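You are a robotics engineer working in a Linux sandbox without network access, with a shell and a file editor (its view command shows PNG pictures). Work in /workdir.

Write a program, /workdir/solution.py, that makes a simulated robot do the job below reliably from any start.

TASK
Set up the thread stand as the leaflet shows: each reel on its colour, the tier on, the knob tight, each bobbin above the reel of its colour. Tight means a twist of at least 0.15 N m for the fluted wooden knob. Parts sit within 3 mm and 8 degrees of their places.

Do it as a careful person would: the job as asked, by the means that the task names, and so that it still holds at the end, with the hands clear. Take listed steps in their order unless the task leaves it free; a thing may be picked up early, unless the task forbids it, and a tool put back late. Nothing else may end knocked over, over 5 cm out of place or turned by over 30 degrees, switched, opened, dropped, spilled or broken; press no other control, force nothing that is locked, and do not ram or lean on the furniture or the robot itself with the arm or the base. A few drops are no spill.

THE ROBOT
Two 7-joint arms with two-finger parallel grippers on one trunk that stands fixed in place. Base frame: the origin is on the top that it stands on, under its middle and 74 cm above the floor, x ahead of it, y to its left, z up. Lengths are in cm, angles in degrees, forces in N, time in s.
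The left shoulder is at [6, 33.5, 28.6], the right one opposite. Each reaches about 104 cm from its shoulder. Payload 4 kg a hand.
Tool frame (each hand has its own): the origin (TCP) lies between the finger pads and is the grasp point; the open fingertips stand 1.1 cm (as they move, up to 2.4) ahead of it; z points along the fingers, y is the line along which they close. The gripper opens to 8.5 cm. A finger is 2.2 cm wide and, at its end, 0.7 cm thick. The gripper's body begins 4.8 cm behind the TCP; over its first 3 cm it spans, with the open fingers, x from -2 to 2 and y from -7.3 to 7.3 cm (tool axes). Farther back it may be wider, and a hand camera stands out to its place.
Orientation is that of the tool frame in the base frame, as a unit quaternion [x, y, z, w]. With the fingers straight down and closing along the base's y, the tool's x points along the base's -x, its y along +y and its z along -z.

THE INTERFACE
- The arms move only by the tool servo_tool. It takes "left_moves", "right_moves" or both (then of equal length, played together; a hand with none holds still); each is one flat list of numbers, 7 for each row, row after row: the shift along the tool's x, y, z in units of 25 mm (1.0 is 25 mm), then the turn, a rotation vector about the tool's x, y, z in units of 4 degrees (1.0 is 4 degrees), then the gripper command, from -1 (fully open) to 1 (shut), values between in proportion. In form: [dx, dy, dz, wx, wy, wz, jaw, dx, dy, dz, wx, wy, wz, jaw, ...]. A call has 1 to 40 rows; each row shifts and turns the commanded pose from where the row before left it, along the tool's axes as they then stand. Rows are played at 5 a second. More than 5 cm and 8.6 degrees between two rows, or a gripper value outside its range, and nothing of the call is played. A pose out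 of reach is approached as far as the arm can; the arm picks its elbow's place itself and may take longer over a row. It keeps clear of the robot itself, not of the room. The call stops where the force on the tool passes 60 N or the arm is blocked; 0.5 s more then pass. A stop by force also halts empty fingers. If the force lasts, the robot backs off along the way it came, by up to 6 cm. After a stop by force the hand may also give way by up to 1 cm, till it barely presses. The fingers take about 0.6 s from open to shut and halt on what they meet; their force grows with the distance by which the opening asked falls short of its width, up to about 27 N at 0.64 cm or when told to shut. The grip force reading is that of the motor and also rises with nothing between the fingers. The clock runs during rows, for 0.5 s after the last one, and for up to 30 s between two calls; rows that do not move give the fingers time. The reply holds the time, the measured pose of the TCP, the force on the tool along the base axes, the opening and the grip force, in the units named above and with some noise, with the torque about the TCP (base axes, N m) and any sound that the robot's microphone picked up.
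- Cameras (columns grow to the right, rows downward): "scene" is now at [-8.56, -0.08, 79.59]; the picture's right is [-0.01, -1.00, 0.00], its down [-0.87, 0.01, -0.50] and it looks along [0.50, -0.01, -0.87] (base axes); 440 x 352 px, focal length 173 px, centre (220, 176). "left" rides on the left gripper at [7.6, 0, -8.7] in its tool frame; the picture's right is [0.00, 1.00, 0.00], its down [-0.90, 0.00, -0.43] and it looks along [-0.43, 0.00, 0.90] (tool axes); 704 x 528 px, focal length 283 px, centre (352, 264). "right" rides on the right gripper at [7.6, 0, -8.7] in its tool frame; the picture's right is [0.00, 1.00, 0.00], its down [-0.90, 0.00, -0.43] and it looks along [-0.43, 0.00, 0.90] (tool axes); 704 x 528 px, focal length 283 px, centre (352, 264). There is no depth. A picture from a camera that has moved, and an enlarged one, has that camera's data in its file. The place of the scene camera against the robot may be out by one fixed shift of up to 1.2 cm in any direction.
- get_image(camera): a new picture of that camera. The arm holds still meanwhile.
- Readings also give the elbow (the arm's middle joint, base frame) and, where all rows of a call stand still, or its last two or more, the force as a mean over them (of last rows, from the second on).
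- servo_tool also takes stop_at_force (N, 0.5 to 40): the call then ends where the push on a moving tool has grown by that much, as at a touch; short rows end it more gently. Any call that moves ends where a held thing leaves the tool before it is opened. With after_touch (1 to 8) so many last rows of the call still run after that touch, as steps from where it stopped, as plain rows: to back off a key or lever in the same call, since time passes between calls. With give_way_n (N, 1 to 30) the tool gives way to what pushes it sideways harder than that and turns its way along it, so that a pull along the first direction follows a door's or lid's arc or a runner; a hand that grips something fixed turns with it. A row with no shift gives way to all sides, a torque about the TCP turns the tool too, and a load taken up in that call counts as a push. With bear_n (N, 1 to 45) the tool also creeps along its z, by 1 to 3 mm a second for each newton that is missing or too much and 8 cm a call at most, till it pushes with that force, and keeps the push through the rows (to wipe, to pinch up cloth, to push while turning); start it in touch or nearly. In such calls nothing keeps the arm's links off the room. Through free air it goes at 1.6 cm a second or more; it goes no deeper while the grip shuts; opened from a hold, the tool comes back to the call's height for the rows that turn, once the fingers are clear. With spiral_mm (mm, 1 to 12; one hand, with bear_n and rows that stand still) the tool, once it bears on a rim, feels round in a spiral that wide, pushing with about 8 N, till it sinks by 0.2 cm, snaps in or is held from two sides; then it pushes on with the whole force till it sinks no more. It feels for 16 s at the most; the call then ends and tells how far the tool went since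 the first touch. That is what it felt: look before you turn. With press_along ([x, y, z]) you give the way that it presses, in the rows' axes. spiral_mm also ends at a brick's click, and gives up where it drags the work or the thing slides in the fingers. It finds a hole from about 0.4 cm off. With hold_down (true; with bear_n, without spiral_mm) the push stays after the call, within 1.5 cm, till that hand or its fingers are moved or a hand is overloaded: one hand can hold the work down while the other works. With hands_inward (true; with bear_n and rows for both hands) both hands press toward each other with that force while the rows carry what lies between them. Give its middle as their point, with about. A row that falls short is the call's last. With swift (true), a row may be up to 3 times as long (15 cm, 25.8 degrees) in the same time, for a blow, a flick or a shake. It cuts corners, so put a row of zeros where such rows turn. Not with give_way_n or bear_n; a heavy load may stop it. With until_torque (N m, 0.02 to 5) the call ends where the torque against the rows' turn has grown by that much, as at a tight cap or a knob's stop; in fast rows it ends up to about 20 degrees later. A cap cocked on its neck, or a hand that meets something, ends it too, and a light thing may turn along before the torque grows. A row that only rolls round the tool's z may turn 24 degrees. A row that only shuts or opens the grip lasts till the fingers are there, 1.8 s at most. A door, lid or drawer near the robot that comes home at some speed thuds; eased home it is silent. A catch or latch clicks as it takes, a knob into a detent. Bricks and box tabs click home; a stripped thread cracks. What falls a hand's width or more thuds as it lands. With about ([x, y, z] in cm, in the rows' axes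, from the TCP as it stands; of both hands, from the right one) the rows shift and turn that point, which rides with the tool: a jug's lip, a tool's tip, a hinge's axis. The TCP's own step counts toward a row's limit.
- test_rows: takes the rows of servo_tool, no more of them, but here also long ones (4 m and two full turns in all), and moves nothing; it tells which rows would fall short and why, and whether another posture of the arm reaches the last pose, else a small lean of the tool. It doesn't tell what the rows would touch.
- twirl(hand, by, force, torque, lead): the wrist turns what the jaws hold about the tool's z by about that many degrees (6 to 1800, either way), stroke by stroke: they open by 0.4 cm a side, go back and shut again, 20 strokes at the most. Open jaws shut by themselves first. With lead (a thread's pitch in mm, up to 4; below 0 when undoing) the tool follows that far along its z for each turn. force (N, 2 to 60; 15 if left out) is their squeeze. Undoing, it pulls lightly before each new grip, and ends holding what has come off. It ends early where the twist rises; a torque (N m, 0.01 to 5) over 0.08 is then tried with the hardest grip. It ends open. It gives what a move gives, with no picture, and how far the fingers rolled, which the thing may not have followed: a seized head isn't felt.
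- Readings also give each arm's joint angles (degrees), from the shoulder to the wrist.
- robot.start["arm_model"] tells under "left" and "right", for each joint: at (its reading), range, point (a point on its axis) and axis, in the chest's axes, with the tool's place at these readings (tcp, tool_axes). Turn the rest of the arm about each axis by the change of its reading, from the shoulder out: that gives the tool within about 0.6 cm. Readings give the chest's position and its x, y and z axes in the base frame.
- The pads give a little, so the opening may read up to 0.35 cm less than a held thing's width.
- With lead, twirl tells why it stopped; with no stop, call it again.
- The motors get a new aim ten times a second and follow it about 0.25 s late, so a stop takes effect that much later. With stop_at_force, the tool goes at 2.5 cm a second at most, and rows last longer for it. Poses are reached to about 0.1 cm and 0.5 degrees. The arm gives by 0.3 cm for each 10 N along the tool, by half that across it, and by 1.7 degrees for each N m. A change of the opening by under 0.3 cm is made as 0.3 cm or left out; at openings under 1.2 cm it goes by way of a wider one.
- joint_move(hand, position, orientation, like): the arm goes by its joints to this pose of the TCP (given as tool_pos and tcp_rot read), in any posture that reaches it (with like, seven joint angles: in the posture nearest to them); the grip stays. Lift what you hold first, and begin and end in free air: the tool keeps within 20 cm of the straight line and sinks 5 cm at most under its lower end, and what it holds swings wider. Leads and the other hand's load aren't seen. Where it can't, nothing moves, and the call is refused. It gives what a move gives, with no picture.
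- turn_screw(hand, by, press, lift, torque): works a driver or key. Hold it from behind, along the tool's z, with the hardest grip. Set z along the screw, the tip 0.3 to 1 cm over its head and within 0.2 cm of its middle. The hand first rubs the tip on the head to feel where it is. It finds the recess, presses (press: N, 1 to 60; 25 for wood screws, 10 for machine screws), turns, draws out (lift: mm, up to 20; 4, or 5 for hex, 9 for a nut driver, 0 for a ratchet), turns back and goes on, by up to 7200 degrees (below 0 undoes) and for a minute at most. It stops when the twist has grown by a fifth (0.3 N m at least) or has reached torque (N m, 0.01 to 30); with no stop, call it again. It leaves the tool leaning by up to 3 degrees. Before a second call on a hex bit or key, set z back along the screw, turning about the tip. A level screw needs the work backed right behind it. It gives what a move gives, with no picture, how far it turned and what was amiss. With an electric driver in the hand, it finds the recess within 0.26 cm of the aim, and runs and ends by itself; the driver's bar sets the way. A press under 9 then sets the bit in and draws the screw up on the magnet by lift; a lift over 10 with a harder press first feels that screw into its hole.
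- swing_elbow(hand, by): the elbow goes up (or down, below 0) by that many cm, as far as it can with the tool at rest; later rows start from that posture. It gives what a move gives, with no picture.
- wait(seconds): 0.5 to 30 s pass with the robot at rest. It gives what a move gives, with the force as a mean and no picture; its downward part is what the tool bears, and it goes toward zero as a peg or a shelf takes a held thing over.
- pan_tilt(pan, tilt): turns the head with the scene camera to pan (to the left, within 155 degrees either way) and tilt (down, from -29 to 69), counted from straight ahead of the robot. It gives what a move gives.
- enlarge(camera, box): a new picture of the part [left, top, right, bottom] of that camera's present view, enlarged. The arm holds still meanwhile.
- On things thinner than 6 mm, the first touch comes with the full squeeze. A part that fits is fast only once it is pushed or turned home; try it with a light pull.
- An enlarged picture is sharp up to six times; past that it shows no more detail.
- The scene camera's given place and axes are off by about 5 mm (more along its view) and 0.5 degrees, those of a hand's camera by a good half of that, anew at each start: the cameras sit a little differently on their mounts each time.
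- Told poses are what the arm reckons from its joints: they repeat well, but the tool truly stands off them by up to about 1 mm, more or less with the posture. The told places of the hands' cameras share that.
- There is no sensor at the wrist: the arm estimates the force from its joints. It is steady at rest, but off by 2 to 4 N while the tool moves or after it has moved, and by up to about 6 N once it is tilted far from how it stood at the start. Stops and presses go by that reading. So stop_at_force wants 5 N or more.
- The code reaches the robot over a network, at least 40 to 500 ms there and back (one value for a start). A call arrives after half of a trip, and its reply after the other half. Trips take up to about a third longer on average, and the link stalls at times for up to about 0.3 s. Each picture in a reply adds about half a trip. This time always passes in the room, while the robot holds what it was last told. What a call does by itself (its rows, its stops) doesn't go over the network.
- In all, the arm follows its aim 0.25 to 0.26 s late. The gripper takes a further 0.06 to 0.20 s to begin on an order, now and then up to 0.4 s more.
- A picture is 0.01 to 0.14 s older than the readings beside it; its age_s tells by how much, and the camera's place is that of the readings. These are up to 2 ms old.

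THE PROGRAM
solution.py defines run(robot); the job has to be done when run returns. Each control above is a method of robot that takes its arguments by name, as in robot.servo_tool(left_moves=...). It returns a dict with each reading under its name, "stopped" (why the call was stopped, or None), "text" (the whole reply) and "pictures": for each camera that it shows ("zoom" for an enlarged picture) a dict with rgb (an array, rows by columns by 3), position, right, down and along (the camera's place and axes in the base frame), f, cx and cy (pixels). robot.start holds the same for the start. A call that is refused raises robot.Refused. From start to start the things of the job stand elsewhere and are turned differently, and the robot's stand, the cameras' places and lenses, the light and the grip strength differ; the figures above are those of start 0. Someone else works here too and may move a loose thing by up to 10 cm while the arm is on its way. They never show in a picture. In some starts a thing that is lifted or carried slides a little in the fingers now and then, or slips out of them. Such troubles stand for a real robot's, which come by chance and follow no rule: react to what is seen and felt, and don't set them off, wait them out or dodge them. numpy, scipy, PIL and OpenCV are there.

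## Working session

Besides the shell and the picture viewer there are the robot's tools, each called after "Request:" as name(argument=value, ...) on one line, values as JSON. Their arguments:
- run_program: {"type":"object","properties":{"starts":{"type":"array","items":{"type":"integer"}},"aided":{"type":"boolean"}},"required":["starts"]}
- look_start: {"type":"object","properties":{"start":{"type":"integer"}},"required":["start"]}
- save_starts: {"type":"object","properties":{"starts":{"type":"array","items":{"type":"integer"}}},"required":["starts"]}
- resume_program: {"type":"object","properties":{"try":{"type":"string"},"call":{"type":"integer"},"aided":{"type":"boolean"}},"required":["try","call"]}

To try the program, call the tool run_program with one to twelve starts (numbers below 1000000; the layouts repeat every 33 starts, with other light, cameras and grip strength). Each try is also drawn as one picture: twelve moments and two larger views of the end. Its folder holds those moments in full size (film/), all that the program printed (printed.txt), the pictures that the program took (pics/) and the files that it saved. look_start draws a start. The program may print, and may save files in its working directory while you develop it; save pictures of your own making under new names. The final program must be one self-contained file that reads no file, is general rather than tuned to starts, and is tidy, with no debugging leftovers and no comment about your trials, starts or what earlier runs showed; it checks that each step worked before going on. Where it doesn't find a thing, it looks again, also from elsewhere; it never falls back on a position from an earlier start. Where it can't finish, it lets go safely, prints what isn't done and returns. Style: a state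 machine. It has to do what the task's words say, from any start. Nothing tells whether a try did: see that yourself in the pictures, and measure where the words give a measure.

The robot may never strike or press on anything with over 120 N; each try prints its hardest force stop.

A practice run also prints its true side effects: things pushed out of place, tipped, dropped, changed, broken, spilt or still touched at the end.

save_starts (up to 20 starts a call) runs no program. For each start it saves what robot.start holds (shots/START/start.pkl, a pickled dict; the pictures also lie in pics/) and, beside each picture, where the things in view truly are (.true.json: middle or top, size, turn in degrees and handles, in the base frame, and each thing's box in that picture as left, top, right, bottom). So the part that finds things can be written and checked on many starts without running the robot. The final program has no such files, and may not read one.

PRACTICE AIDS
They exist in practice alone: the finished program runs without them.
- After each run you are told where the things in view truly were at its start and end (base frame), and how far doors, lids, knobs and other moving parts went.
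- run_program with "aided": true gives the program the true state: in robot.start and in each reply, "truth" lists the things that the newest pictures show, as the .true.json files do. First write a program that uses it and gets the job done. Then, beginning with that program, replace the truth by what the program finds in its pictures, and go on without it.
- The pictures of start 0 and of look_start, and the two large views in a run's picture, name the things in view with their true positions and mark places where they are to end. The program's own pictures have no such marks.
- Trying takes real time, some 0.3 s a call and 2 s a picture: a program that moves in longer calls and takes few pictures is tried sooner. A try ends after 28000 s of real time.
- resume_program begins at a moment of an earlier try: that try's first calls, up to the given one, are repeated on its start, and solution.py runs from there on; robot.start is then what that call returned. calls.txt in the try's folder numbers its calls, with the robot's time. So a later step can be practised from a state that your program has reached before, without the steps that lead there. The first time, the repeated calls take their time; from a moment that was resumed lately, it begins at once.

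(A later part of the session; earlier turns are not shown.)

```bash
cd /workdir && cat src/60_planning.py src/65_crew.py
```

```text
# ------------------------------------------------------------------ planning


@dataclass(frozen=True)
class Handling:
    """How a kind of part is held, set down and fitted."""
    width: float      # between the pads
    hold: float       # where on its axis the pads go
    bites: tuple      # how far the fingertips go past that point
    fall: float       # how far it may fall when it is let go
    entry: float      # how far it slides down from the tip of its peg to its seat


HANDLING = {
    REEL: Handling(2.68, 1., (.7, .35), .15, PEG_TOP - BASE_TOP),
    BOBBIN: Handling(2.05, .25, (.6, .3), .45, PIN_TOP - TIER_DISC),
    KNOB: Handling(3.3, .2, (.7, .35), .15, STUD_TOP - SHOULDER - HUB_TOP),
    TIER: Handling(3.2, 1.75, (.65, .3), .15, STUD_TOP - SHOULDER),
}
TWO_ENDED = REEL, BOBBIN
SEAT_GAP, FREE_GAP, LIFT = .28, .6, 5.8
LYING_COST = 4.


@dataclass
class Grip:
    arm: Arm
    tool: Pose
    opening: float

    @property
    def hover(self):
        return self.tool.shifted(1.5 * UP - 5.5 * self.tool.axis)


def grip_width(shape, skew):
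    """How wide a part is between the pads; skew is the cosine between its axis and their closing line."""
    return HANDLING[shape].width * np.sqrt(max(1 - skew ** 2, 0)) + (shape.top - shape.bottom) * abs(skew)


def skew_cost(shape, skew):
    """The pads square a slight skew up. They may also take a part by its ends, and a bobbin anyhow."""
    if abs(skew) < .35:
        return 6 * abs(skew)
    return 2.5 if shape is BOBBIN or abs(skew) > .97 else np.inf


def squared_up(held):
    """The pose that a part takes between the pads as they close."""
    if abs(held.axis[1]) > .35:
        return held
    return Pose(held.p * [1, 0, 1], swing(held.axis, held.axis * [1, 0, 1]) @ held.R)


def lean_cost(shape, lean):
    """The cost of letting a part go at that lean. A bobbin drops flat from a fair lean."""
    lean = min(lean, 180 - lean) if shape in TWO_ENDED else lean
    if shape is BOBBIN:
        return float(np.interp(lean, (0, 30, 45), (0, 1, LYING_COST + 1)))
    if lean < 4:
        return lean / 10
    return LYING_COST if abs(lean - 90) < 5 else 2 * LYING_COST if lean > 176 else np.inf


def strain_cost(strain):
    return np.inf if strain > 1.06 else 3 * max(strain - .7, 0) + 40 * max(strain - .97, 0)


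def room_cost(room):
    return np.inf if room < 0 else 2 * max(.4 - room, 0)


def way_in(space, start, tool, opening):
    """The cost of the room that the hand has on its straight way from start to the tool's pose."""
    cost = room_cost(space.clearance(tool, opening))
    for share in 1, .1, .25, .45, .7:
        if cost == np.inf or space.clearance(blend(tool, start, share), opening) < max(2 * share - 1.2, 0):
            return np.inf
    return cost if space.strain(start) < 1.06 else np.inf


def cheapest(options, assess):
    """The result with the least cost, as (cost, result). Each option comes with a lower bound of its cost."""
    best = np.inf, None
    for bound, *option in sorted(options, key=first):
        if bound >= best[0]:
            break
        extra, result = assess(*option)
        if bound + extra < best[0]:
            best = bound + extra, result
    return best


def upright_tilts(shape, held):
    """The tool's tilts that bring a held part's axis nearest to upright, each with that end's direction."""
    for end in (1, -1) if shape in TWO_ENDED else (1,):
        axis = end * held.axis
        yield wrap(180 - np.degrees(np.arctan2(axis[0], axis[2]))), axis


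def stances(shape, held):
    """Ways to set a held part down on the origin, heading along x, as (cost, tool), the cheapest first."""
    spheres, found = hand_spheres(round(grip_width(shape, held.axis[1]) + 2 * FREE_GAP, 1)), []
    for tilt in [tilt for tilt, _ in upright_tilts(shape, held) if -60 < tilt < 75] + [*np.arange(-60, 75, 7.5)]:
        R = frame(0, tilt)
        cost = lean_cost(shape, between(R @ held.axis, UP)) + (tilt / 50) ** 2
        if cost < np.inf:
            tool = Pose(shape.drop(R @ held.axis) * UP - R @ held.p, R)
            fall = max(.15 - (tool.apply(spheres[:, :3])[:, 2] - spheres[:, 3]).min(), 0)
            if fall <= HANDLING[shape].fall:
                found.append((cost + 2 * fall, tool.shifted(fall * UP)))
    return sorted(found, key=first)


class Planner:
    """Chooses grips, and places for a part, in the scene as it is known now."""

    def __init__(self, scene, arms, part, without=()):
        self.scene, self.arms, self.part = scene, arms, part
        self.shape, self.handling = part.shape, HANDLING[part.shape]
        self.spaces = {arm: Space(arm, scene, without=without) for arm in arms}
        self.emptied = {arm: Space(arm, scene, without=[part, *without]) for arm in arms}

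    def seating(self, arm, held, keep=None):
        """The tool's pose that puts the held part on its seat, as (cost, tool); keep is a heading to stay near."""
        seat, space, options = self.scene.base @ self.scene.seat(self.part), self.emptied[arm], []
        for tilt, axis in upright_tilts(self.shape, held):
            if abs(axis[1]) > .12 or not (abs(tilt) < 8 if self.shape is KNOB else -25 < tilt < 40):
                continue
            R = swing(frame(0, tilt) @ axis, UP) @ frame(0, tilt)
            shown = Pose(-R @ held.p, R)
            if self.shape is TIER:
                headings = seat.yaw - (shown @ held).yaw + np.arange(0, 360, 90)
            else:
                headings = (seat.yaw if keep is None else keep) + np.arange(0, 360, 11.25)
            for heading in headings:
                tool = Pose(seat.p, turn(UP, heading)) @ shown
                turning = tool.gap(arm.told)[1] / 400 if keep is None else abs(wrap(heading - keep)) / 15
                options.append((strain_cost(space.strain(tool)) + (tilt / 25) ** 2 + turning, tool))
        opening = self.handling.width + 2 * SEAT_GAP
        return cheapest(options, lambda tool: (room_cost(space.clearance(tool, opening)), tool))

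    def from_above(self):
        """For each arm that can, how it holds the part on its seat from above, as (cost, arm, tool)."""
        depth = self.handling.hold - max(self.handling.bites) + tip_length(self.handling.width)
        held = Pose((0, 0, depth), frame(0))
        seatings = [(arm, *self.seating(arm, held)) for arm in self.arms]
        return [(cost + arm.parked, arm, tool) for arm, cost, tool in seatings if tool is not None]

    def staging(self, arm, held, start, away=None):
        """The tool's pose that sets the held part down on the mat, in easy reach and with room round it."""
        space, shape = self.emptied[arm], self.shape
        inside = MAT_HALF - shape.radius - (0 if shape is TIER else 2.5)
        spots = self.scene.mat.apply(grid(*(np.linspace(-half, half, int(half) + 1) for half in inside), [MAT_TOP]))
        rooms = space.obstacles.to_things(spots + .5 * UP) - shape.radius
        if away is not None:
            rooms = np.minimum(rooms, np.linalg.norm((spots - away)[:, :2], axis=1) - 6)
        fitters, places = [fitter for _, fitter, _ in self.from_above()] or self.arms, []
        for spot, room in zip(spots[rooms > .8], rooms[rooms > .8]):
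            reach = min(strain_cost(posture(fitter.side, Pose(spot + 3 * UP, frame(fitter.azimuth(spot))))[2])
                        for fitter in fitters)
            cost = np.linalg.norm((spot - start)[:2]) / 25 + .5 * max(4.5 - room, 0) + min(2 * reach, 6)
            places.append((cost, spot, room))
        opening = grip_width(shape, held.axis[1]) + 2 * FREE_GAP

        def assess(spot, stance, lying):
            turned = []
            for offset in span(135, 15):
                tool = Pose(spot, turn(UP, arm.azimuth(spot) + offset)) @ stance
                across = abs(wrap(bearing(tool.R @ held.axis) - arm.azimuth(spot), 180))
                turned.append((strain_cost(space.strain(tool)) + tool.gap(arm.told)[1] / 300 + lying * across / 45, tool))
            return cheapest(turned, lambda tool: (way_in(space, tool.shifted(LIFT * UP), tool, opening), tool))

        options = [(cost + place + (cost >= LYING_COST) * .5 * max(8 - room, 0), spot, stance, cost >= LYING_COST)
                   for cost, stance in stances(shape, held)[:6]
                   for place, spot, room in sorted(places, key=first)[:80:2]]
        return cheapest(options, assess)

    def attitudes(self, arm):
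        """Tool axes with a level closing line, each with the cost of the part's skew to that line."""
        pose = self.part.pose
        headings = [(arm.azimuth(pose.p) + offset, []) for offset in span(150, 15)]
        tilts = [0, -12, -25, 12, 25, 35, 45, 55, 62]
        if 4 < pose.lean < 176:
            headings += [(bearing(pose.axis) + side, []) for side in (90, 270)]
            headings += [(bearing(pose.axis) + side, [sign * wrap(pose.lean, 180), -52, -45, -38, -31, 30, 40, 50, 68])
                         for side, sign in ((0, -1), (180, 1))]
        for heading, further in headings:
            cost = skew_cost(self.shape, pose.axis @ towards(heading + 90))
            for tilt in tilts + further if cost < np.inf else []:
                if -55 < tilt < 70:
                    yield cost, frame(heading, tilt)

    def holds(self, R):
        """Poses of the tool with these axes that hold the part, each with a cost."""
        pose, handling = self.part.pose, self.handling
        nearer_end = np.clip(-2 * pose.axis @ R[:, 2], -1, 1) if self.shape in TWO_ENDED else 1
        length = tip_length(grip_width(self.shape, pose.axis @ R[:, 1]))
        for (bite_cost, bite), shift in itertools.product(zip((0, .3), handling.bites), (0, .4, -.4, .7, -.7)):
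            point = pose.p + handling.hold * nearer_end * pose.axis
            yield bite_cost + 2 * shift ** 2, Pose(point + R @ [shift, 0, bite - length], R)

    def grip(self, to_seat=True, present=None):
        """The best grip, with a view to where the part can go from there, as (cost, grip).

        With present, an arm that hovers over the part, it keeps to that arm and near to its attitude.
        """
        pose, outlooks, options = self.part.pose, {}, []

        def outlook(arm, held):
            key = arm, *np.round([*held.p, *held.axis], 1)
            if key not in outlooks:
                staged = 3 + min((cost for cost, _ in stances(self.shape, held)), default=np.inf)
                outlooks[key] = min(self.seating(arm, held)[0] if to_seat else np.inf, staged)
            return outlooks[key]

        def assess(arm, tool):
            space = (self.spaces if self.shape is TIER else self.emptied)[arm]
            width = grip_width(self.shape, pose.axis @ tool.R[:, 1])
            grips = [(cost, Grip(arm, tool, width + 2 * gap)) for cost, gap in ((0, FREE_GAP), (.6, .3))]
            return cheapest(grips, lambda grip: (way_in(space, grip.hover, tool, grip.opening), grip))

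        def best_hold(arm, R):
            return cheapest([(cost + outlook(arm, squared_up(tool.inverse() @ pose)), arm, tool)
                             for cost, tool in self.holds(R)], assess)

        for arm in self.arms if present is None else [present]:
            for cost, R in self.attitudes(arm):
                cost += strain_cost(self.spaces[arm].strain(next(self.holds(R))[1])) + (between(R[:, 2], -UP) / 50) ** 2
                cost += .4 * arm.parked + Pose(R=R).gap(arm.told)[1] / (400 if present is None else 30)
                cost += sum(2 for side, failed in self.part.failed_grips
                            if side == arm.side and Pose(R=R).gap(failed)[1] < 20)
                options.append((cost, arm, R))
        return cheapest(options, best_hold)
# ------------------------------------------------- moving about and looking

CLEAR_SIGHT = towards(180, 8)


class Crew:
    """Both arms in the scene. One works at a time while the other is parked."""

    def __init__(self, robot, scene):
        self.robot, self.scene = robot, scene
        self.arms = [Arm(robot, 'left'), Arm(robot, 'right')]
        self.working = self.arms[0]

    def route(self, arm, goal, opening=None):
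        return Space(arm, self.scene).route(arm.told, goal, max(arm.opening, opening or 0), arm.load_points(),
                                            4.5 if arm.load is None else 3.)

    def park(self, arm):
        if not arm.parked:
            route = self.route(arm, PARKING[arm.side])
            if route is None or arm.play(route):
                raise Trouble(f'the {arm.side} arm did not get to its parking place')
            arm.parked = True

    def travel(self, arm, goal, opening=None):
        """Takes the hand through free air to the goal, and its fingers to that opening on the way."""
        for other in self.arms:
            if other is not arm:
                self.park(other)
        self.working = arm
        route = self.route(arm, goal, opening)
        if route is None:
            raise Trouble(f'the {arm.side} arm has no clear way')
        if opening is not None:
            arm.jaw = jaw_for(opening)
        if arm.play(route) or arm.tool.gap(goal)[0] > 1:
            if arm.load is not None:
                arm.play([arm.told] * 2)
                arm.check_hold()
            raise Trouble(f'the {arm.side} arm did not arrive')

    def aim(self, arms, target, distance, heading=None, lean=0.):
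        """Brings a camera to where it has the target in clear sight; heading counts from the arm's azimuth."""
        options = []
        for arm, offset, slant, stretch in itertools.product(
                arms, span(90, 22.5), (0, 12, -12, 25, -25, 38, 50), (1, 1.15, 1.3, 1.5)):
            R = frame(arm.azimuth(target) + offset, slant + 8)
            tool = Pose(target - R @ (stretch * distance * CLEAR_SIGHT + arm.camera.p), R)
            strain = posture(arm.side, tool)[2]
            cost = abs(slant - lean) / 12 + 4 * stretch + 2 * max(strain, .6) + .6 * arm.parked
            cost += tool.gap(arm.told)[1] / 90 if heading is None else abs(offset - heading) / 22
            if strain < 1:
                options.append((cost, arm, tool))
        for _, arm, tool in sorted(options, key=first):
            if Space(arm, self.scene).clearance(tool, arm.opening, arm.load_points()) > 1.5 and self.route(arm, tool):
                self.travel(arm, tool)
                return arm
        raise Trouble('no camera gets a view of the place')

    def calibrate(self, arm, mat):
        """Learns from the base how the arm's camera sits and tints. Returns the base, close and wide views."""
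        self.aim([arm], mat.p, 42, -70)
        wide, close = [arm.unhidden(arm.look())], []
        _, base = find_disc(wide, BASE, mat.shifted(MAT_TOP * UP), over_mat(mat, 0))
        for heading, lean, aside in (-70, 0, 9), (0, 25, 0), (70, -12, -9):
            self.aim([arm], base.p + 2 * UP + aside * towards(arm.azimuth(base.p) + heading + 90), 40, heading, lean)
            close.append(arm.unhidden(arm.look(around(base.p, 10, 4))))
            if heading >= 0:
                wide.append(arm.unhidden(arm.look()))
        arm.mount, base = calibrate(close, base)
        if min(support(view, BASE, base)[0] for view in close) < .6:
            raise Trouble(f'the {arm.side} camera does not show the base clearly')
        arm.gain = colour_gain(close, base)
        for view in wide + close:
            view.camera, view.gain = view.told @ arm.mount, arm.gain
        return base, close, wide

    def survey(self):
        """Finds the mat, the stand, the leaflet and the tier."""
        scene, wide, close = self.scene, [], []
        for arm in self.arms:
            arm.unfold()
        _, mat = find_mat_roughly(View(self.robot.get_image(camera='scene')['pictures']['scene']))
        bases = {}
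        for arm in self.arms:
            bases[arm], close, views = self.calibrate(arm, mat)
            wide += views
        _, mat = find_mat(wide, mat)
        score, leaflet = find_leaflet(wide, mat)
        if score < .4 or not self.take_stand(close, bases[arm]):
            raise Trouble('the leaflet or the colours on the base are not clear')
        scene.leaflet, scene.floor = leaflet, 0.
        scene.mat = mat if mat.local(leaflet.p)[1] > 0 else mat.turned(turn(UP, 180))
        score, tier = find_disc(wide, TIER, mat.shifted(MAT_TOP * UP), over_mat(mat, 3))
        scene.tier.pose = tier if score > .4 else None

    def take_stand(self, views, base):
        """Takes this pose of the base into the scene, turned as its colours tell. Tells whether they do."""
        scene = self.scene
        names = read_patches(views, scene.stand_shape() if scene.tier.fitted else BASE, base)
        if not scene.patches and set(names) == set(COLOURS):
            red = names.index('red')
            scene.patches = names[red:] + names[:red]
        votes = [sum(a == b for a, b in zip(names[k:] + names[:k], scene.patches)) for k in range(8)]
        best, second = sorted(votes, reverse=True)[:2]
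        if best < second + 2:
            return False
        scene.base = base.turned(turn(UP, 45 * votes.index(best)))
        return True

    def find_stand(self, arms):
        """Finds the stand anew from afar."""
        scene = self.scene
        for heading, lean in (None, 25), (60, 25), (-60, 25), (0, 0):
            arm = self.aim(arms, scene.base.p + 2 * UP, 40, heading, lean)
            view = arm.unhidden(arm.look(around(scene.base.p, 20, 8)))
            near = Pose((*scene.base.p[:2], MAT_TOP), scene.base.R)
            score, base = find_disc([view], scene.stand_shape(), near, grid(span(14, .3), span(14, .3)))
            if score > .45 and self.take_stand([view], base):
                scene.base = refine([view], scene.stand_shape(), scene.base, RESTING)
                return view
        raise Trouble('the stand is not to be seen')

    def measure_stand(self, views):
        """Measures the stand in views from close by. Tells whether it is about where it was."""
        scene = self.scene
        poses = [scene.base.turned(turn(UP, yaw)) for yaw in span(6, 1.5)]
        score, base = locate(views, scene.stand_shape(), poses, grid(span(1.5, .12), span(1.5, .12)), .14, LEVEL, 160)
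        if score < .5 or abs(base.p[2] - MAT_TOP) > .6:
            return False
        scene.base = base
        return True

    def shows_seated(self, view, part):
        """Whether the view shows the reel or bobbin on its seat, and in its colour."""
        entry = judge(view, part.shape, refine([view], part.shape, self.scene.pose_of(part), RESTING))
        return entry is not None and entry.colour == part.colour and self.scene.on_seat(part, entry.pose)

    def knob_rise(self, view):
        """How far the knob stands over its seat, or None if the view doesn't show it upright on the stud."""
        seat = self.scene.pose_of(self.scene.knob)
        _, pose = search([view], KNOB, [seat], grid([0], [0], np.arange(-.5, 1.6, .05)), .06)[0]
        pose = refine([view], KNOB, pose, FREE)
        x, y, rise = seat.local(pose.p)
        return rise if support(view, KNOB, pose)[0] > .5 and np.hypot(x, y) < .4 and pose.lean < 8 else None

    def see_stand(self, arm):
        """Measures the stand from above. Returns the view."""
        view = arm.unhidden(arm.look(around(self.scene.base.p + 8 * UP, 7.5, 5)))
        if not self.measure_stand([view]):
            self.find_stand([arm])
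            raise Trouble('the stand was not where it had been')
        return view

    def tiles(self):
        """Places from which the mat and its surroundings are seen piece by piece."""
        spots = self.scene.mat.apply(grid((-33, -11, 11, 33), (-10, 10)))
        return sorted(spots, key=lambda spot: spot[1])

    def scan(self, spot, heading=None, lean=0.):
        """Looks at a place from afar. Returns the view and the small parts in it."""
        arm = self.aim(self.arms, spot, 40, heading, lean)
        view = arm.unhidden(arm.look(around(spot, 15.5, 2)))
        return view, spot_parts(self.scene, view, spot, 20)

    def inspect(self, arm, part):
        """Measures a loose part and its neighbours from close by. Tells whether it is there."""
        scene, place = self.scene, part.pose.p
        view = arm.unhidden(arm.look(around(place - UP, 8 if part is scene.tier else 5.5, 2)))
        if part is scene.tier:
            score, pose = find_disc([view], TIER, part.pose, grid(span(2.5, .15), span(2.5, .15)), .15)
            part.pose = refine([view], TIER, pose, FREE, (.1, .06, .04)) if score > .4 else None
        level = place[2] - part.shape.drop(part.pose.axis) if part.pose is not None else 0
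        found = spot_parts(scene, view, place, 8)
        if part is not scene.tier:
            own = [sight(scene, view, part.shape, part.pose),
                   identify(scene, view, view.project(place), (part.shape,), [level])]
            found += [entry for entry in own if entry is not None and entry.colour == part.colour]
        return part in note(scene, found) or (part is scene.tier and part.pose is not None)

    def see_load(self, arm):
        """Measures how the held part sits between the fingers."""
        part, tool = arm.load, arm.tool
        arm.check_hold()
        expected = tool @ arm.held
        view = arm.look(hull(part.shape, expected, 1.))
        view = arm.unhidden(view, load=False) if part.shape is TIER else view.gripping(tool, arm.opening)
        score, pose = find_held(view, part.shape, expected, tool)
        if score < .4:
            raise Trouble(f'it is not clear how the {part.name} sits in the hand')
        arm.held = tool.inverse() @ pose
        return score


def around(point, radius, height):
    return point + np.vstack([circle(radius, z, 12) for z in (0, height)])


def over_mat(mat, margin):
    return grid(span(MAT_HALF[0] - 4 + margin, .35), span(MAT_HALF[1] - 1 + margin, .35)) @ mat.R.T
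```

```bash
cd /workdir && cat src/70_job.py; cat dev/log.py dev/lib.py dev/ed.py dev/lg.sh
```

```text
# ------------------------------------------------------------------- the job

State = enum.Enum('State', 'SURVEY SWEEP NEXT SEARCH APPROACH GRASP CARRY SET_DOWN FIT VERIFY SCREW TIGHTEN '
                           'CHECK RECOVER GIVE_UP DONE')
MOST_VISITS, MOST_SETBACKS = 120, 12
KNOB_OPENING, KNOB_PITCH_MM = HANDLING[KNOB].width + 2 * FREE_GAP, 1.
TWIST, FIRM_TWIST = .25, .35


class Job:
    """The state machine. Each state is the method of its name and returns the next state."""

    def __init__(self, robot):
        self.robot, self.scene = robot, Scene()
        self.crew = Crew(robot, self.scene)
        self.arm = self.crew.arms[0]
        self.due = self.part = self.grip = self.goal = None
        self.to_seat, self.tight = True, False
        self.looks = self.misses = 0
        self.visits, self.setbacks = collections.Counter(), collections.Counter()

    def work(self):
        state = State.SURVEY
        while state is not State.DONE:
            self.visits[self.due] += 1
            if self.visits[self.due] > MOST_VISITS or self.setbacks[self.due] > MOST_SETBACKS:
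                state = State.GIVE_UP
            try:
                state = getattr(self, state.name.lower())()
            except (Trouble, self.robot.Refused) as trouble:
                print(f'{state.name}: {trouble}')
                self.setbacks[self.due] += 1
                state = State.DONE if state is State.GIVE_UP else State.RECOVER

    def planner(self, part=None, without=()):
        return Planner(self.scene, self.crew.arms, part or self.part, without)

    def survey(self):
        self.crew.survey()
        return State.SWEEP

    def sweep(self):
        """Looks over the mat and its surroundings for the small parts."""
        note(self.scene, [entry for spot in self.crew.tiles() for entry in self.crew.scan(spot)[1]])
        return State.NEXT

    def next(self):
        """Takes up the first step of the leaflet that is still open."""
        scene = self.scene
        if scene.knob.fitted and not self.tight:
            self.due = self.part = scene.knob
            return State.SCREW
        self.due = self.part = next((part for part in scene.parts if not part.fitted), None)
        self.to_seat, self.looks = True, 0
        if self.due is None:
            return State.CHECK
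        return State.SEARCH if self.due.pose is None else State.APPROACH

    def search(self):
        """Looks for a missing part, first where it was last, and from another side in each round."""
        scene, part = self.scene, self.part
        last = scene.base.p if part.last_place is None else part.last_place * [1, 1, 0]
        spots = sorted([scene.base.p, *self.crew.tiles()], key=lambda spot: np.linalg.norm(spot - last))
        heading, lean = ((None, 0), (60, 25), (-60, 25), (0, -20))[self.setbacks[self.due] % 4]
        for spot in [last] + spots:
            view, found = self.crew.scan(spot, heading, lean)
            if part is scene.tier:
                score, pose = find_disc([view], TIER, Pose((*spot[:2], MAT_TOP)), grid(span(14, .3), span(14, .3)))
                part.pose = pose if score > .5 else None
            note(scene, found)
            if part.pose is None and part is not scene.tier and np.linalg.norm(spot - scene.base.p) < 10:
                note(scene, spot_on_stand(scene, view, part))
            if part.pose is not None:
                return State.NEXT
        raise Trouble(f'the {part.name} is not to be seen')

    def approach(self):
        """Brings a hand over the part and looks closely. A neighbour that is in the way is moved first."""
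        part = self.part
        _, grip = self.planner().grip(self.to_seat)
        if grip is None:
            return self.choose_blocker()
        self.arm, before = grip.arm, part.pose
        part.failed_grips.append((grip.arm.side, Pose(R=grip.tool.R)))
        self.crew.travel(grip.arm, grip.hover, grip.opening)
        part.failed_grips.pop()
        if not self.crew.inspect(grip.arm, part):
            part.lose(before.p)
            part.decoys.append(before.p)
            return State.SEARCH
        if part.fitted:
            return State.NEXT
        self.looks += 1
        _, self.grip = self.planner().grip(self.to_seat, grip.arm)
        if self.grip is None:
            part.failed_grips.append((grip.arm.side, Pose(R=grip.tool.R)))
            return State.APPROACH
        distance, angle = self.grip.hover.gap(grip.arm.tool)
        if distance > 3 or angle > 20:
            if self.looks < 4:
                return State.APPROACH
            self.crew.travel(grip.arm, self.grip.hover, self.grip.opening)
        return State.GRASP

    def choose_blocker(self):
        def distance(other):
            return np.linalg.norm(other.pose.p - self.part.pose.p) - other.shape.radius

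        for other in sorted(self.scene.loose(), key=distance):
            if other is not self.part and distance(other) < 9 and self.planner(without=[other]).grip()[1]:
                self.part, self.to_seat = other, False
                return State.APPROACH
        raise Trouble(f'no hand gets at the {self.part.name}')

    def grasp(self):
        arm, grip, part = self.arm, self.grip, self.part
        part.failed_grips.append((arm.side, Pose(R=grip.tool.R)))
        arm.jaw = jaw_for(grip.opening)
        arm.settle(grip.hover, .12)
        if arm.move(grip.tool, .8, stop_at_force=TOUCH_FORCE) and arm.tool.gap(grip.tool)[0] > .35:
            raise Trouble(f'the fingers met something on their way to the {part.name}')
        arm.set_opening(0.)
        held = squared_up(arm.tool.inverse() @ part.pose)
        width = grip_width(part.shape, held.axis[1])
        if not (.8 if abs(held.axis[1]) > .1 else width - .45) < arm.opening < width + .25:
            arm.set_opening(grip.opening)
            raise Trouble(f'the fingers did not close on the {part.name}')
        part.failed_grips.pop()
        arm.load, arm.held = part, held
        part.lose(part.pose.p)
        part.decoys.clear()
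        self.misses = 0
        arm.move(arm.told.shifted(2.5 * UP), 1.25)
        return State.CARRY

    def carry(self):
        """Takes the part over its seat, or over a free place if it can't be fitted as it is held."""
        arm, part = self.arm, self.part
        self.crew.see_load(arm)
        planner = self.planner()
        self.goal = planner.seating(arm, arm.held)[1] if self.to_seat and self.misses < 3 else None
        if self.goal is not None:
            self.crew.travel(arm, self.lookout())
            return State.FIT
        away = None if part is self.due else self.due.pose.p
        self.goal = planner.staging(arm, arm.held, part.last_place, away)[1]
        if self.goal is None:
            raise Trouble(f'there is no place for the {part.name}')
        self.crew.travel(arm, self.goal.shifted(LIFT * UP))
        return State.SET_DOWN

    def over_seat(self):
        return self.goal.shifted((HANDLING[self.part.shape].entry + .6) * UP)

    def lookout(self):
        """The pose from which the seat is measured; the tier is held aside, for it hides the stand."""
        aside = 7. * (self.part.shape is TIER) * towards(self.goal.yaw)
        return self.over_seat().shifted(.8 * UP - aside)

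    def set_down(self):
        arm, part, scene = self.arm, self.part, self.scene
        held, place = arm.held, (self.goal @ arm.held).p
        self.crew.see_load(arm)
        note(scene, spot_parts(scene, arm.unhidden(arm.look(around(place, part.shape.radius + 5, 0))), place, 12))
        room = Space(arm, scene).obstacles.to_things(place[None])[0] - part.shape.radius
        if (np.linalg.norm(arm.held.p - held.p) > .25 or between(arm.held.axis, held.axis) > 5 or room < .4
                or Space(arm, scene).clearance(self.goal, arm.opening + 2 * FREE_GAP) < -.1):
            return State.CARRY
        if arm.move(self.goal, .8, stop_at_force=TOUCH_FORCE) and arm.tool.gap(self.goal)[0] > .5:
            raise Trouble(f'the {part.name} met something on its way down')
        arm.check_hold()
        part.pose = arm.tool @ arm.held
        arm.let_go(FREE_GAP)
        arm.move(arm.told.shifted(LIFT * UP), 1.5)
        if part.pose.lean < 40 or part.pose.lean > 140 and part.shape is not KNOB:
            part.pose = Pose((*part.pose.p[:2], MAT_TOP - part.shape.bottom), turn(UP, part.pose.yaw))
        return State.NEXT

    def fit(self):
        """Measures the part and its seat with the same camera, and lowers the part onto it."""
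        arm, part, scene = self.arm, self.part, self.scene
        self.crew.see_load(arm)
        seat = (scene.base @ scene.seat(part)).p
        close = around(seat, 5, 0) if part.shape in (REEL, BOBBIN) else around(seat - 2 * UP, 7.5, 3)
        if not self.crew.measure_stand([arm.unhidden(arm.look()), arm.unhidden(arm.look(close))]):
            self.crew.find_stand([arm])
            return State.CARRY
        _, self.goal = self.planner().seating(arm, arm.held, arm.tool.yaw)
        if self.goal is None or self.lookout().gap(arm.tool)[0] > 2.5 or self.goal.gap(arm.tool)[1] > 15:
            return State.CARRY
        arm.settle(self.over_seat())
        arm.check_hold()
        if not self.insert():
            self.misses += 1
            arm.move(Pose((*arm.told.p[:2], self.lookout().p[2]), arm.told.R), 1.)
            arm.move(self.lookout())
            return State.FIT if self.misses < 3 else State.CARRY
        arm.check_hold()
        arm.let_go(SEAT_GAP)
        part.fitted = True
        arm.move(arm.told.shifted(5 * UP), 1.)
        return State.VERIFY

    def insert(self):
        """Lowers the held part onto its seat till it touches. Tells whether it got there."""
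        arm, shape = self.arm, self.part.shape
        arm.move(self.goal.shifted(-.1 * UP), .5, stop_at_force=TOUCH_FORCE)
        left = arm.tool.p[2] - self.goal.p[2]
        if shape is TIER and left > .3 and arm.holds():
            arm.play([arm.told] * 3, bear_n=10, spiral_mm=3, press_along=(arm.tool.R.T @ -UP).tolist())
            left = arm.tool.p[2] - self.goal.p[2]
        return left < (HANDLING[KNOB].entry if shape is KNOB else .3)

    def verify(self):
        """Looks whether the part sits on its seat."""
        arm, part, crew = self.arm, self.part, self.crew
        seat = self.scene.pose_of(part).p
        view = arm.unhidden(arm.look(around(seat - 2 * UP, 7.5, 3) if part.shape in (TIER, KNOB) else around(seat, 4.5, 1)))
        seen = crew.measure_stand([view])
        if part.shape is KNOB:
            seen = crew.knob_rise(view) is not None
        elif part.shape is not TIER:
            seen = crew.shows_seated(view, part)
        if not seen:
            part.lose(seat)
            raise Trouble(f'the {part.name} does not sit on its seat')
        return State.NEXT

    def screw(self):
        """Runs the knob down its thread, stroke by stroke, till the twist rises."""
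        scene, crew = self.scene, self.crew
        ways = self.planner().from_above()
        if not ways:
            raise Trouble('no hand gets at the knob')
        _, arm, tool = min(ways, key=first)
        self.arm, hold = arm, tool.p - scene.pose_of(scene.knob).p
        crew.travel(arm, tool.shifted(5 * UP), KNOB_OPENING)
        rise = crew.knob_rise(crew.see_stand(arm))
        if rise is None:
            scene.knob.lose(scene.base.p)
            raise Trouble('the knob is not on the stud')
        tool = Pose(scene.pose_of(scene.knob).p + hold + rise * UP, tool.R)
        arm.settle(tool.shifted(3 * UP))
        if arm.move(tool, .8, stop_at_force=TOUCH_FORCE) and arm.tool.gap(tool)[0] > .35:
            raise Trouble('the fingers met something on their way to the knob')
        wrist = arm.reading('joint angles')[-1]
        for _ in range(5):
            arm.call('twirl', by=1800, lead=KNOB_PITCH_MM, torque=TWIST)
            if arm.reply['stopped'] or 'stopped: the' in arm.reply['text']:
                break
        self.tight = 'rose to the torque' in arm.reply['text']
        arm.set_opening(KNOB_OPENING)
        arm.roll(wrist - arm.reading('joint angles')[-1])
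        return State.TIGHTEN

    def tighten(self):
        """Gives the knob a last firm turn while pressing the stand down, and looks whether it is home."""
        arm, reached = self.arm, self.tight
        self.tight = False
        arm.roll(8)
        arm.set_opening(0.)
        reached |= arm.roll(40, 2., bear_n=8, until_torque=FIRM_TWIST)
        arm.set_opening(KNOB_OPENING)
        arm.move(arm.told.shifted(5 * UP), 1.)
        rise = self.crew.knob_rise(self.crew.see_stand(arm))
        if rise is None or rise > .3 or not reached:
            raise Trouble('the knob is not tight yet')
        self.tight = True
        return State.NEXT

    def check(self):
        """Looks the finished stand over, from further sides if need be, and takes the hands away."""
        scene, crew = self.scene, self.crew
        unseen = scene.bobbins
        for heading, lean in (None, 0), (60, 12), (-60, 12):
            self.arm = crew.aim(crew.arms, scene.base.p + 9 * UP, 30, heading, lean)
            view = crew.see_stand(self.arm)
            unseen = [part for part in unseen if not crew.shows_seated(view, part)]
            if not unseen:
                for arm in crew.arms:
                    crew.park(arm)
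                print('The thread stand is set up.')
                return State.DONE
        for part in unseen:
            part.lose(scene.pose_of(part).p)
        raise Trouble('not in place: ' + ', '.join(part.name for part in unseen))

    def recover(self):
        """Backs away upward; goes on with the part if the hand still has it."""
        arm = self.arm = self.crew.working
        if self.scene.mat is None:
            return State.SURVEY
        if arm.load is not None and not arm.holds():
            arm.load.lose(arm.tool.p)
            arm.load = None
        if arm.load is None and self.due is self.scene.knob and self.due.fitted:
            arm.set_opening(KNOB_OPENING)
        if arm.tool.p[2] < 25:
            arm.move(arm.told.shifted(5 * UP), 1.)
        return State.NEXT if arm.load is None else State.CARRY

    def give_up(self):
        """Tells what is left undone, sets down what is held and takes the hands away."""
        undone = [f'fit the {part.name}' for part in self.scene.parts if not part.fitted]
        undone += [] if self.tight else ['tighten the knob']
        print('Not done:', ', '.join(undone) or 'the last look at the stand')
        arm = self.crew.working
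        if arm.holds():
            goal = self.planner(arm.load).staging(arm, arm.held, arm.load.last_place)[1]
            if goal is not None and self.crew.route(arm, goal.shifted(LIFT * UP)):
                self.crew.travel(arm, goal.shifted(LIFT * UP))
            arm.move(Pose((*arm.told.p[:2], 1.), arm.told.R), .8, stop_at_force=TOUCH_FORCE)
            arm.let_go(FREE_GAP)
            arm.move(arm.told.shifted(LIFT * UP), 1.5)
        for arm in self.crew.arms:
            self.crew.park(arm)
        return State.DONE


def run(robot):
    Job(robot).work()
# ---- development overlay
import re, pickle as _pk, time as _time, os as _os
np.set_printoptions(precision=2, suppress=True, linewidth=200)
_LOG = []
def _say(*a):
    _LOG.append(' '.join(str(x) for x in a)); open('log.txt', 'a').write(_LOG[-1] + '\n')
def _pp(p):
    return 'None' if p is None else '%s lean %.0f az %.0f' % (p.p, p.lean, bearing(p.axis))
def _wrap(cls, name, after):
    old = getattr(cls, name)
    def new(self, *a, **k):
        r = old(self, *a, **k); after(self, r, *a, **k); return r
    setattr(cls, name, new)
def _wrapf(name, after):
    old = globals()[name]
    def new(*a, **k):
        r = old(*a, **k); after(r, *a, **k); return r
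    globals()[name] = new
_CALLS = [0]
class _Proxy:
    def __init__(self, r): self.__dict__['r'] = r
    def __getattr__(self, n):
        v = getattr(self.r, n)
        if n in ('start', 'Refused'): return v
        def f(**k):
            out = v(**k); _CALLS[0] += 1
            if n not in ('get_image', 'enlarge'):
                t = ' / '.join(l for l in out['text'].split('\n') if l and not re.match(r'(time_s|left_|right_|chest|head pan|(left|right) joints allow)', l))
                if t.strip() or out['stopped']: _say('   #%d %s: %s' % (_CALLS[0], n, (str(out['stopped'] or '') + ' ' + t)[:300]), '| F', max((out['left_force'], out['right_force']), key=np.linalg.norm))
            return out
        return f
def _state(name):
    old = getattr(Job, name)
    def new(self):
        if name == 'next': _save(self)
        t = _time.process_time(); c = _CALLS[0]
        if name != 'next': _say('#%d %s %s' % (c, name.upper(), self.part.name if self.part else ''))
        try:
            return old(self)
        except Exception as e:
            _say('   !! %s: %s' % (type(e).__name__, e)); raise
        finally:
            if _time.process_time() - t > 6: _say('   cpu %.1f' % (_time.process_time() - t))
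    setattr(Job, name, new)
for _s in State:
    if _s is not State.DONE: _state(_s.name.lower())
def _ser(p): return None if p is None else (p.p, p.R)
def _save(job):
    sc = job.scene
    d = dict(call=_CALLS[0], mat=_ser(sc.mat), leaflet=_ser(sc.leaflet), base=_ser(sc.base), patches=sc.patches, tight=job.tight,
             parts=[(_ser(p.pose), p.fitted) for p in sc.parts],
             arms=[dict(mount=_ser(a.mount), gain=a.gain, jaw=a.jaw, parked=a.parked, told=_ser(a.told), camera=_ser(a.camera),
                        lens=(a.lens.f, a.lens.centre)) for a in job.crew.arms])
    _SAVES.append(d); _pk.dump(_SAVES, open('saves.pkl', 'wb'))
_SAVES = []
_wrap(Job, 'sweep', lambda j, r: _say('   found', '; '.join('%s %s' % (p.name, _pp(p.pose)) for p in j.scene.parts if p.pose is None or 3 < p.pose.lean)))
_wrap(Planner, 'grip', lambda p, r, *a, **k: _say('   grip %.2f' % r[0], r[1] and '%s %s %s open %.2f part %s' % (
    r[1].arm.side, frame_angles(r[1].tool.R).round(), r[1].tool.local(p.part.pose.p), r[1].opening, _pp(p.part.pose))))
_wrap(Planner, 'staging', lambda p, r, *a, **k: _say('   staging %.2f' % r[0], r[1] and (r[1].p, frame_angles(r[1].R).round())))
_wrap(Crew, 'see_load', lambda c, r, arm: _say('   held %.2f' % r, arm.held.p, arm.held.axis, 'w', arm.opening))
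_wrap(Job, 'insert', lambda j, r: _say('   insert', r, 'off', j.arm.tool.p - j.goal.p, frame_angles(j.goal.R).round(1)))
_wrapf('locate', lambda r, views, shape, *a, **k: shape.name in ('stand', 'tier', 'leaflet') and _say('   %s %.2f' % (shape.name, r[0]), r[1].p, '%.1f' % r[1].yaw))
_wrap(Crew, 'knob_rise', lambda c, r, v: _say('   rise', r))
_wrap(Arm, 'roll', lambda a, r, *x, **k: _say('   roll', r, '%.1f' % a.tool.yaw, a.reading('torque')))
_LOOKS = []
def _look(a, view, *x):
    _LOOKS.append(dict(call=_CALLS[0], side=a.side, tool=_ser(a.tool), opening=a.opening, mount=_ser(a.mount), gain=a.gain, load=a.load and a.load.name, held=_ser(a.held)))
    _pk.dump(_LOOKS, open('looks.pkl', 'wb'))
_wrap(Arm, 'look', _look)
_ojudge = judge
_wrap(Job, 'grasp', lambda j, r: _say('   width', j.arm.opening))
_overify = Job.verify
def _verify(self):
    global judge
    def j(view, shape, pose):
        r = _ojudge(view, shape, pose); _say('   seated %.2f' % support(view, shape, pose)[0], r and r.colour, pose.p - self.scene.pose_of(self.part).p); return r
    judge = j
    try: return _overify(self)
    finally: judge = _ojudge
Job.verify = _verify
RESUME = None
def run(robot):
    job = Job.__new__(Job)
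    robot = _Proxy(robot)
    if RESUME is None:
        job.__init__(robot); job.work()
    else:
        d = RESUME; P = lambda t: None if t is None else Pose(*t)
        _CALLS[0] = d['call']
        start = dict(robot.servo_tool(left_moves=[0] * 6 + [d['arms'][0]['jaw']], right_moves=[0] * 6 + [d['arms'][1]['jaw']]))
        start['pictures'] = {s: robot.get_image(camera=s)['pictures'][s] for s in ('left', 'right')}
        robot.__dict__['start'] = start
        job.__init__(robot); sc = job.scene
        sc.mat, sc.leaflet, sc.base, sc.patches, sc.floor, job.tight = P(d['mat']), P(d['leaflet']), P(d['base']), d['patches'], 0., d['tight']
        for p, (pose, fitted) in zip(sc.parts, d['parts']): p.pose, p.fitted = P(pose), fitted
        for a, e in zip(job.crew.arms, d['arms']): a.mount, a.gain, a.jaw, a.parked, a.told = P(e['mount']), e['gain'], e['jaw'], e['parked'], P(e['told'])
        job.arm = job.crew.working = min(job.crew.arms, key=lambda a: a.parked)
        job.survey = lambda: State.NEXT
        job.work()
    print('fitted', sum(p.fitted for p in job.scene.parts), 'tight', job.tight, 'calls', _CALLS[0], 'setbacks', sum(job.setbacks.values()))
"""dev helper: executes the src modules in this namespace"""
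import glob,json,os,time,sys,pickle
for _f in sorted(glob.glob('/workdir/src/*.py')): exec(compile(open(_f).read(),_f,'exec'))
np.set_printoptions(precision=3,suppress=True,linewidth=200)
def pic(f):
    p=json.load(open(f[:-4]+'.json'));p['rgb']=cv2.imread(f)[:,:,::-1].copy();return p
def calpose(c): 
    return Pose(c[:3],Rotation.from_rotvec(c[3:6]).as_matrix())
def draw(view,items,scale=1):
    im=np.ascontiguousarray(np.clip(view.rgb,0,255).astype(np.uint8)[:,:,::-1])
    if scale!=1: im=cv2.resize(im,None,fx=scale,fy=scale,interpolation=cv2.INTER_CUBIC)
    for it in items:
        shape,pose=it[:2]
        _,uv,_=trace(view,shape,pose)
        for u,v in (uv+.5)*scale-.5:
            if abs(u)<5e3 and abs(v)<5e3: cv2.circle(im,(int(u*16),int(v*16)),14,(255,255,0),-1,cv2.LINE_AA,4)
        if len(it)>2:
            u,v=view.project(pose.p)*scale
            if abs(u)<5e3 and abs(v)<5e3: cv2.putText(im,it[2],(int(u)-25,int(v)-22),0,.45,(0,255,255),1,cv2.LINE_AA)
    return im
def sheet(ims,cols,f,scale=1):
    ims=[cv2.resize(i,(int(704*scale),int(528*scale)),interpolation=cv2.INTER_AREA) for i in ims]
    while len(ims)%cols: ims.append(ims[0]*0)
    cv2.imwrite(f,np.vstack([np.hstack(ims[i:i+cols]) for i in range(0,len(ims),cols)]))
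def fitdims(make,par,free,sets,reaches=(.2,.12,.08,.05,.03,.02,.02),dof=FREE,calw=1.):
    """sets: list of [views,pose,cal]; shape parameters, poses and camera mounts are fitted together"""
    par=dict(par)
    for reach in reaches:
        shape=make(**par);obs=[]
        for views,pose,cal in sets:
            o=[]
            for v in views:
                v.camera=v.told@calpose(cal)
                sh=copy.copy(shape);eye=pose.local(v.camera.p)
                sh.visible=lambda p,e:np.ones(len(p),bool)
                P,uv,n=trace(v,sh,pose);vis=shape.visible(pose.local(P),eye)&v.shows(uv)
                off,st=v.edges_near(uv,n,max(1.5,reach*v.scale(pose.p)))
                o.append((eye,uv+off[:,None]*n,n,np.sqrt(st)*vis/v.scale(pose.p)))
            obs.append(o)
        def un(x):
            q=dict(par);q.update(zip(free,x));r=x[len(free):].reshape(-1,12);out=[]
            for (views,pose,cal),y in zip(sets,r):
                m=np.zeros(6);m[list(dof)]=1;d=y[:6]*m
                out.append([views,Pose(pose.p+d[:3],Rotation.from_rotvec(d[3:]).as_matrix()@pose.R),cal+y[6:]])
            return q,out,r
        def res(x):
            q,S,r=un(x);sh=make(**q);sh.visible=lambda p,e:np.ones(len(p),bool);out=[r[:,:6].ravel()*.01]
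            for (views,pose,cal),o in zip(S,obs):
                out.append(cal/np.array([.2,.2,.4,.004,.004,.004])*.01*calw)
                for v,(eye,e,n,w) in zip(views,o):
                    v.camera=v.told@calpose(cal);P=sh.edges(eye)[0]
                    out.append(((v.project(pose.apply(P))-e)*n).sum(1)*w if len(P)==len(e) else w*0)
            return np.concatenate(out)
        r=least_squares(res,np.r_[[par[k] for k in free],np.zeros(12*len(sets))],loss='cauchy',f_scale=max(reach/4,.008),x_scale='jac',max_nfev=12)
        par,S,_=un(r.x);sets[:]=S
    for views,pose,cal in sets:
        for v in views: v.camera=v.told@calpose(cal)
        print('pose',pose.p,pose.axis,'cal',cal)
    print({k:round(float(par[k]),3) for k in free});return par
def load_survey(d):
    D=pickle.load(open(d+'/survey.pkl','rb'));V=[]
    for t in D['tiles']:
        v=View.__new__(View);v.__dict__.update(t);v.pads=None;v.camera=Pose(*t['camera']);v.rgb=v.rgb.astype(np.float32);v.tone=np.log(v.rgb+25);V.append(v)
    sc=Scene();P={k:Pose(*p) for k,p in D['poses'].items()}
    sc.mat,sc.leaflet,sc.base,sc.tier.pose=P['mat'],P['leaflet'],P['base'],P['tier'];sc.floor=0
    return sc,V
def truth(s):
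    T={}
    for c in('scene','left','right'):
        for t in json.load(open(f'shots/{s%33}/pics/000_{c}.true.json'))['things']: T[t['name']]=t
    return T
class _R: pass
def fake():
    r=_R();r.start=pickle.load(open('/workdir/shots/0/start.pkl','rb'));return r
def surveyed(d):
    sc,V=load_survey(d)
    if sc.mat.local(sc.leaflet.p)[1]<0: sc.mat=sc.mat.turned(turn(UP,180))
    crew=Crew(fake(),sc);crew.take_stand(V[8:],sc.base)
    for a in crew.arms: a.told=PARKING[a.side];a.parked=True
    note(sc,[e for v in V[:8] for e in spot_parts(sc,v,v.at_height(v.size/2,1.),20)])
    return sc,crew,V
def restored(d,call):
    S=[s for s in pickle.load(open(d+'/saves.pkl','rb')) if s['call']<=call][-1];P=lambda t: None if t is None else Pose(*t)
    sc=Scene();crew=Crew(fake(),sc)
    sc.mat, sc.leaflet, sc.base, sc.patches, sc.floor = P(S['mat']), P(S['leaflet']), P(S['base']), S['patches'], 0.
    for p, (pose, fitted) in zip(sc.parts, S['parts']): p.pose, p.fitted = P(pose), fitted
    for a, e in zip(crew.arms, S['arms']): a.mount, a.gain, a.jaw, a.parked, a.told = P(e['mount']), e['gain'], e['jaw'], e['parked'], P(e['told'])
    return sc,crew
def named(sc,n): return next(p for p in sc.parts if p.name==n)
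def why(sc,crew,p,n=8):
    pl=Planner(sc,crew.arms,p);rows=[]
    for arm in crew.arms:
        sp=pl.emptied[arm]
        for _,R in pl.attitudes(arm):
            H=[h[1] for h in pl.holds(R)];st=sp.strain(H[0])
            if st>1.25: continue
            w=pl.handling.width+.6;tool=max(H,key=lambda t:sp.clearance(t,w))
            hs=hand_spheres(round(w,1));hs=np.column_stack([tool.apply(hs[:,:3]),hs[:,3]]);wr,el,_=posture(arm.side,tool)
            hv=Grip(arm,tool,w).hover
            rows.append((max(st-1,0)*10-min(sp.clearance(tool,w),0),arm.side[0],frame_angles(R).round()[:2],'strain %.2f hand %.2f arm %.2f hover %.2f %.2f stances %d'%(st,sp.obstacles.clearance(hs),sp.obstacles.to_leaflet(arm_points(arm.side,wr,el)).min()-5.5,sp.clearance(hv,w),sp.strain(hv),len(stances(p.shape,tool.inverse()@p.pose)))))
    print(p.name,p.pose.p,p.pose.axis)
    for r in sorted(rows,key=lambda r:r[0])[:n]: print('  ',*r[1:])
def bycall(d):
    fs=sorted(glob.glob(d+'/pics/*.png'),key=lambda f:int(os.path.basename(f).split('_')[0]))
    pc=[int(c[0]) for c in map(str.split,open(d+'/calls.txt')) if c[-1] in('enlarge','get_image')]
    return dict(zip(pc[::-1],fs[::-1]))
def looks(d):
    B=bycall(d);out={}
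    for L in pickle.load(open(d+'/looks.pkl','rb')):
        if L['call'] in B: L['file']=B[L['call']];out[L['call']]=L
    return out
def view_of(L,hide=True):
    v=View(pic(L['file']),Pose(*L['mount']),L['gain'])
    return v.behind(finger_bodies(Pose(*L['tool']),L['opening'])) if hide else v
def states(d):
    return [(int(l.split()[0][1:]),l.split()[1],' '.join(l.split()[2:])) for l in open(d+'/log.txt') if l.startswith('#')]
def sweep_views(d):
    S=states(d);i=[s[1] for s in S].index('SWEEP');L=looks(d)
    return [view_of(L[c]) for c in sorted(L) if S[i][0]<c<=S[i+1][0]]
def sub(f,a,b,cnt=1):
    f='/workdir/'+f;s=open(f).read();assert a in s,(f,a);open(f,'w').write(s.replace(a,b,cnt))
def cut(f,a,b,new):
    f='/workdir/'+f;s=open(f).read();i=s.index(a);j=s.index(b,i) if b else len(s);open(f,'w').write(s[:i]+new+s[j:])
#!/bin/bash
# lg.sh run from to
awk -v a=$2 -v b=$3 '/^#[0-9]+/{n=substr($1,2)+0} n>=a&&n<=b' runs/$1/log.txt | cut -c1-${4:-210}
```

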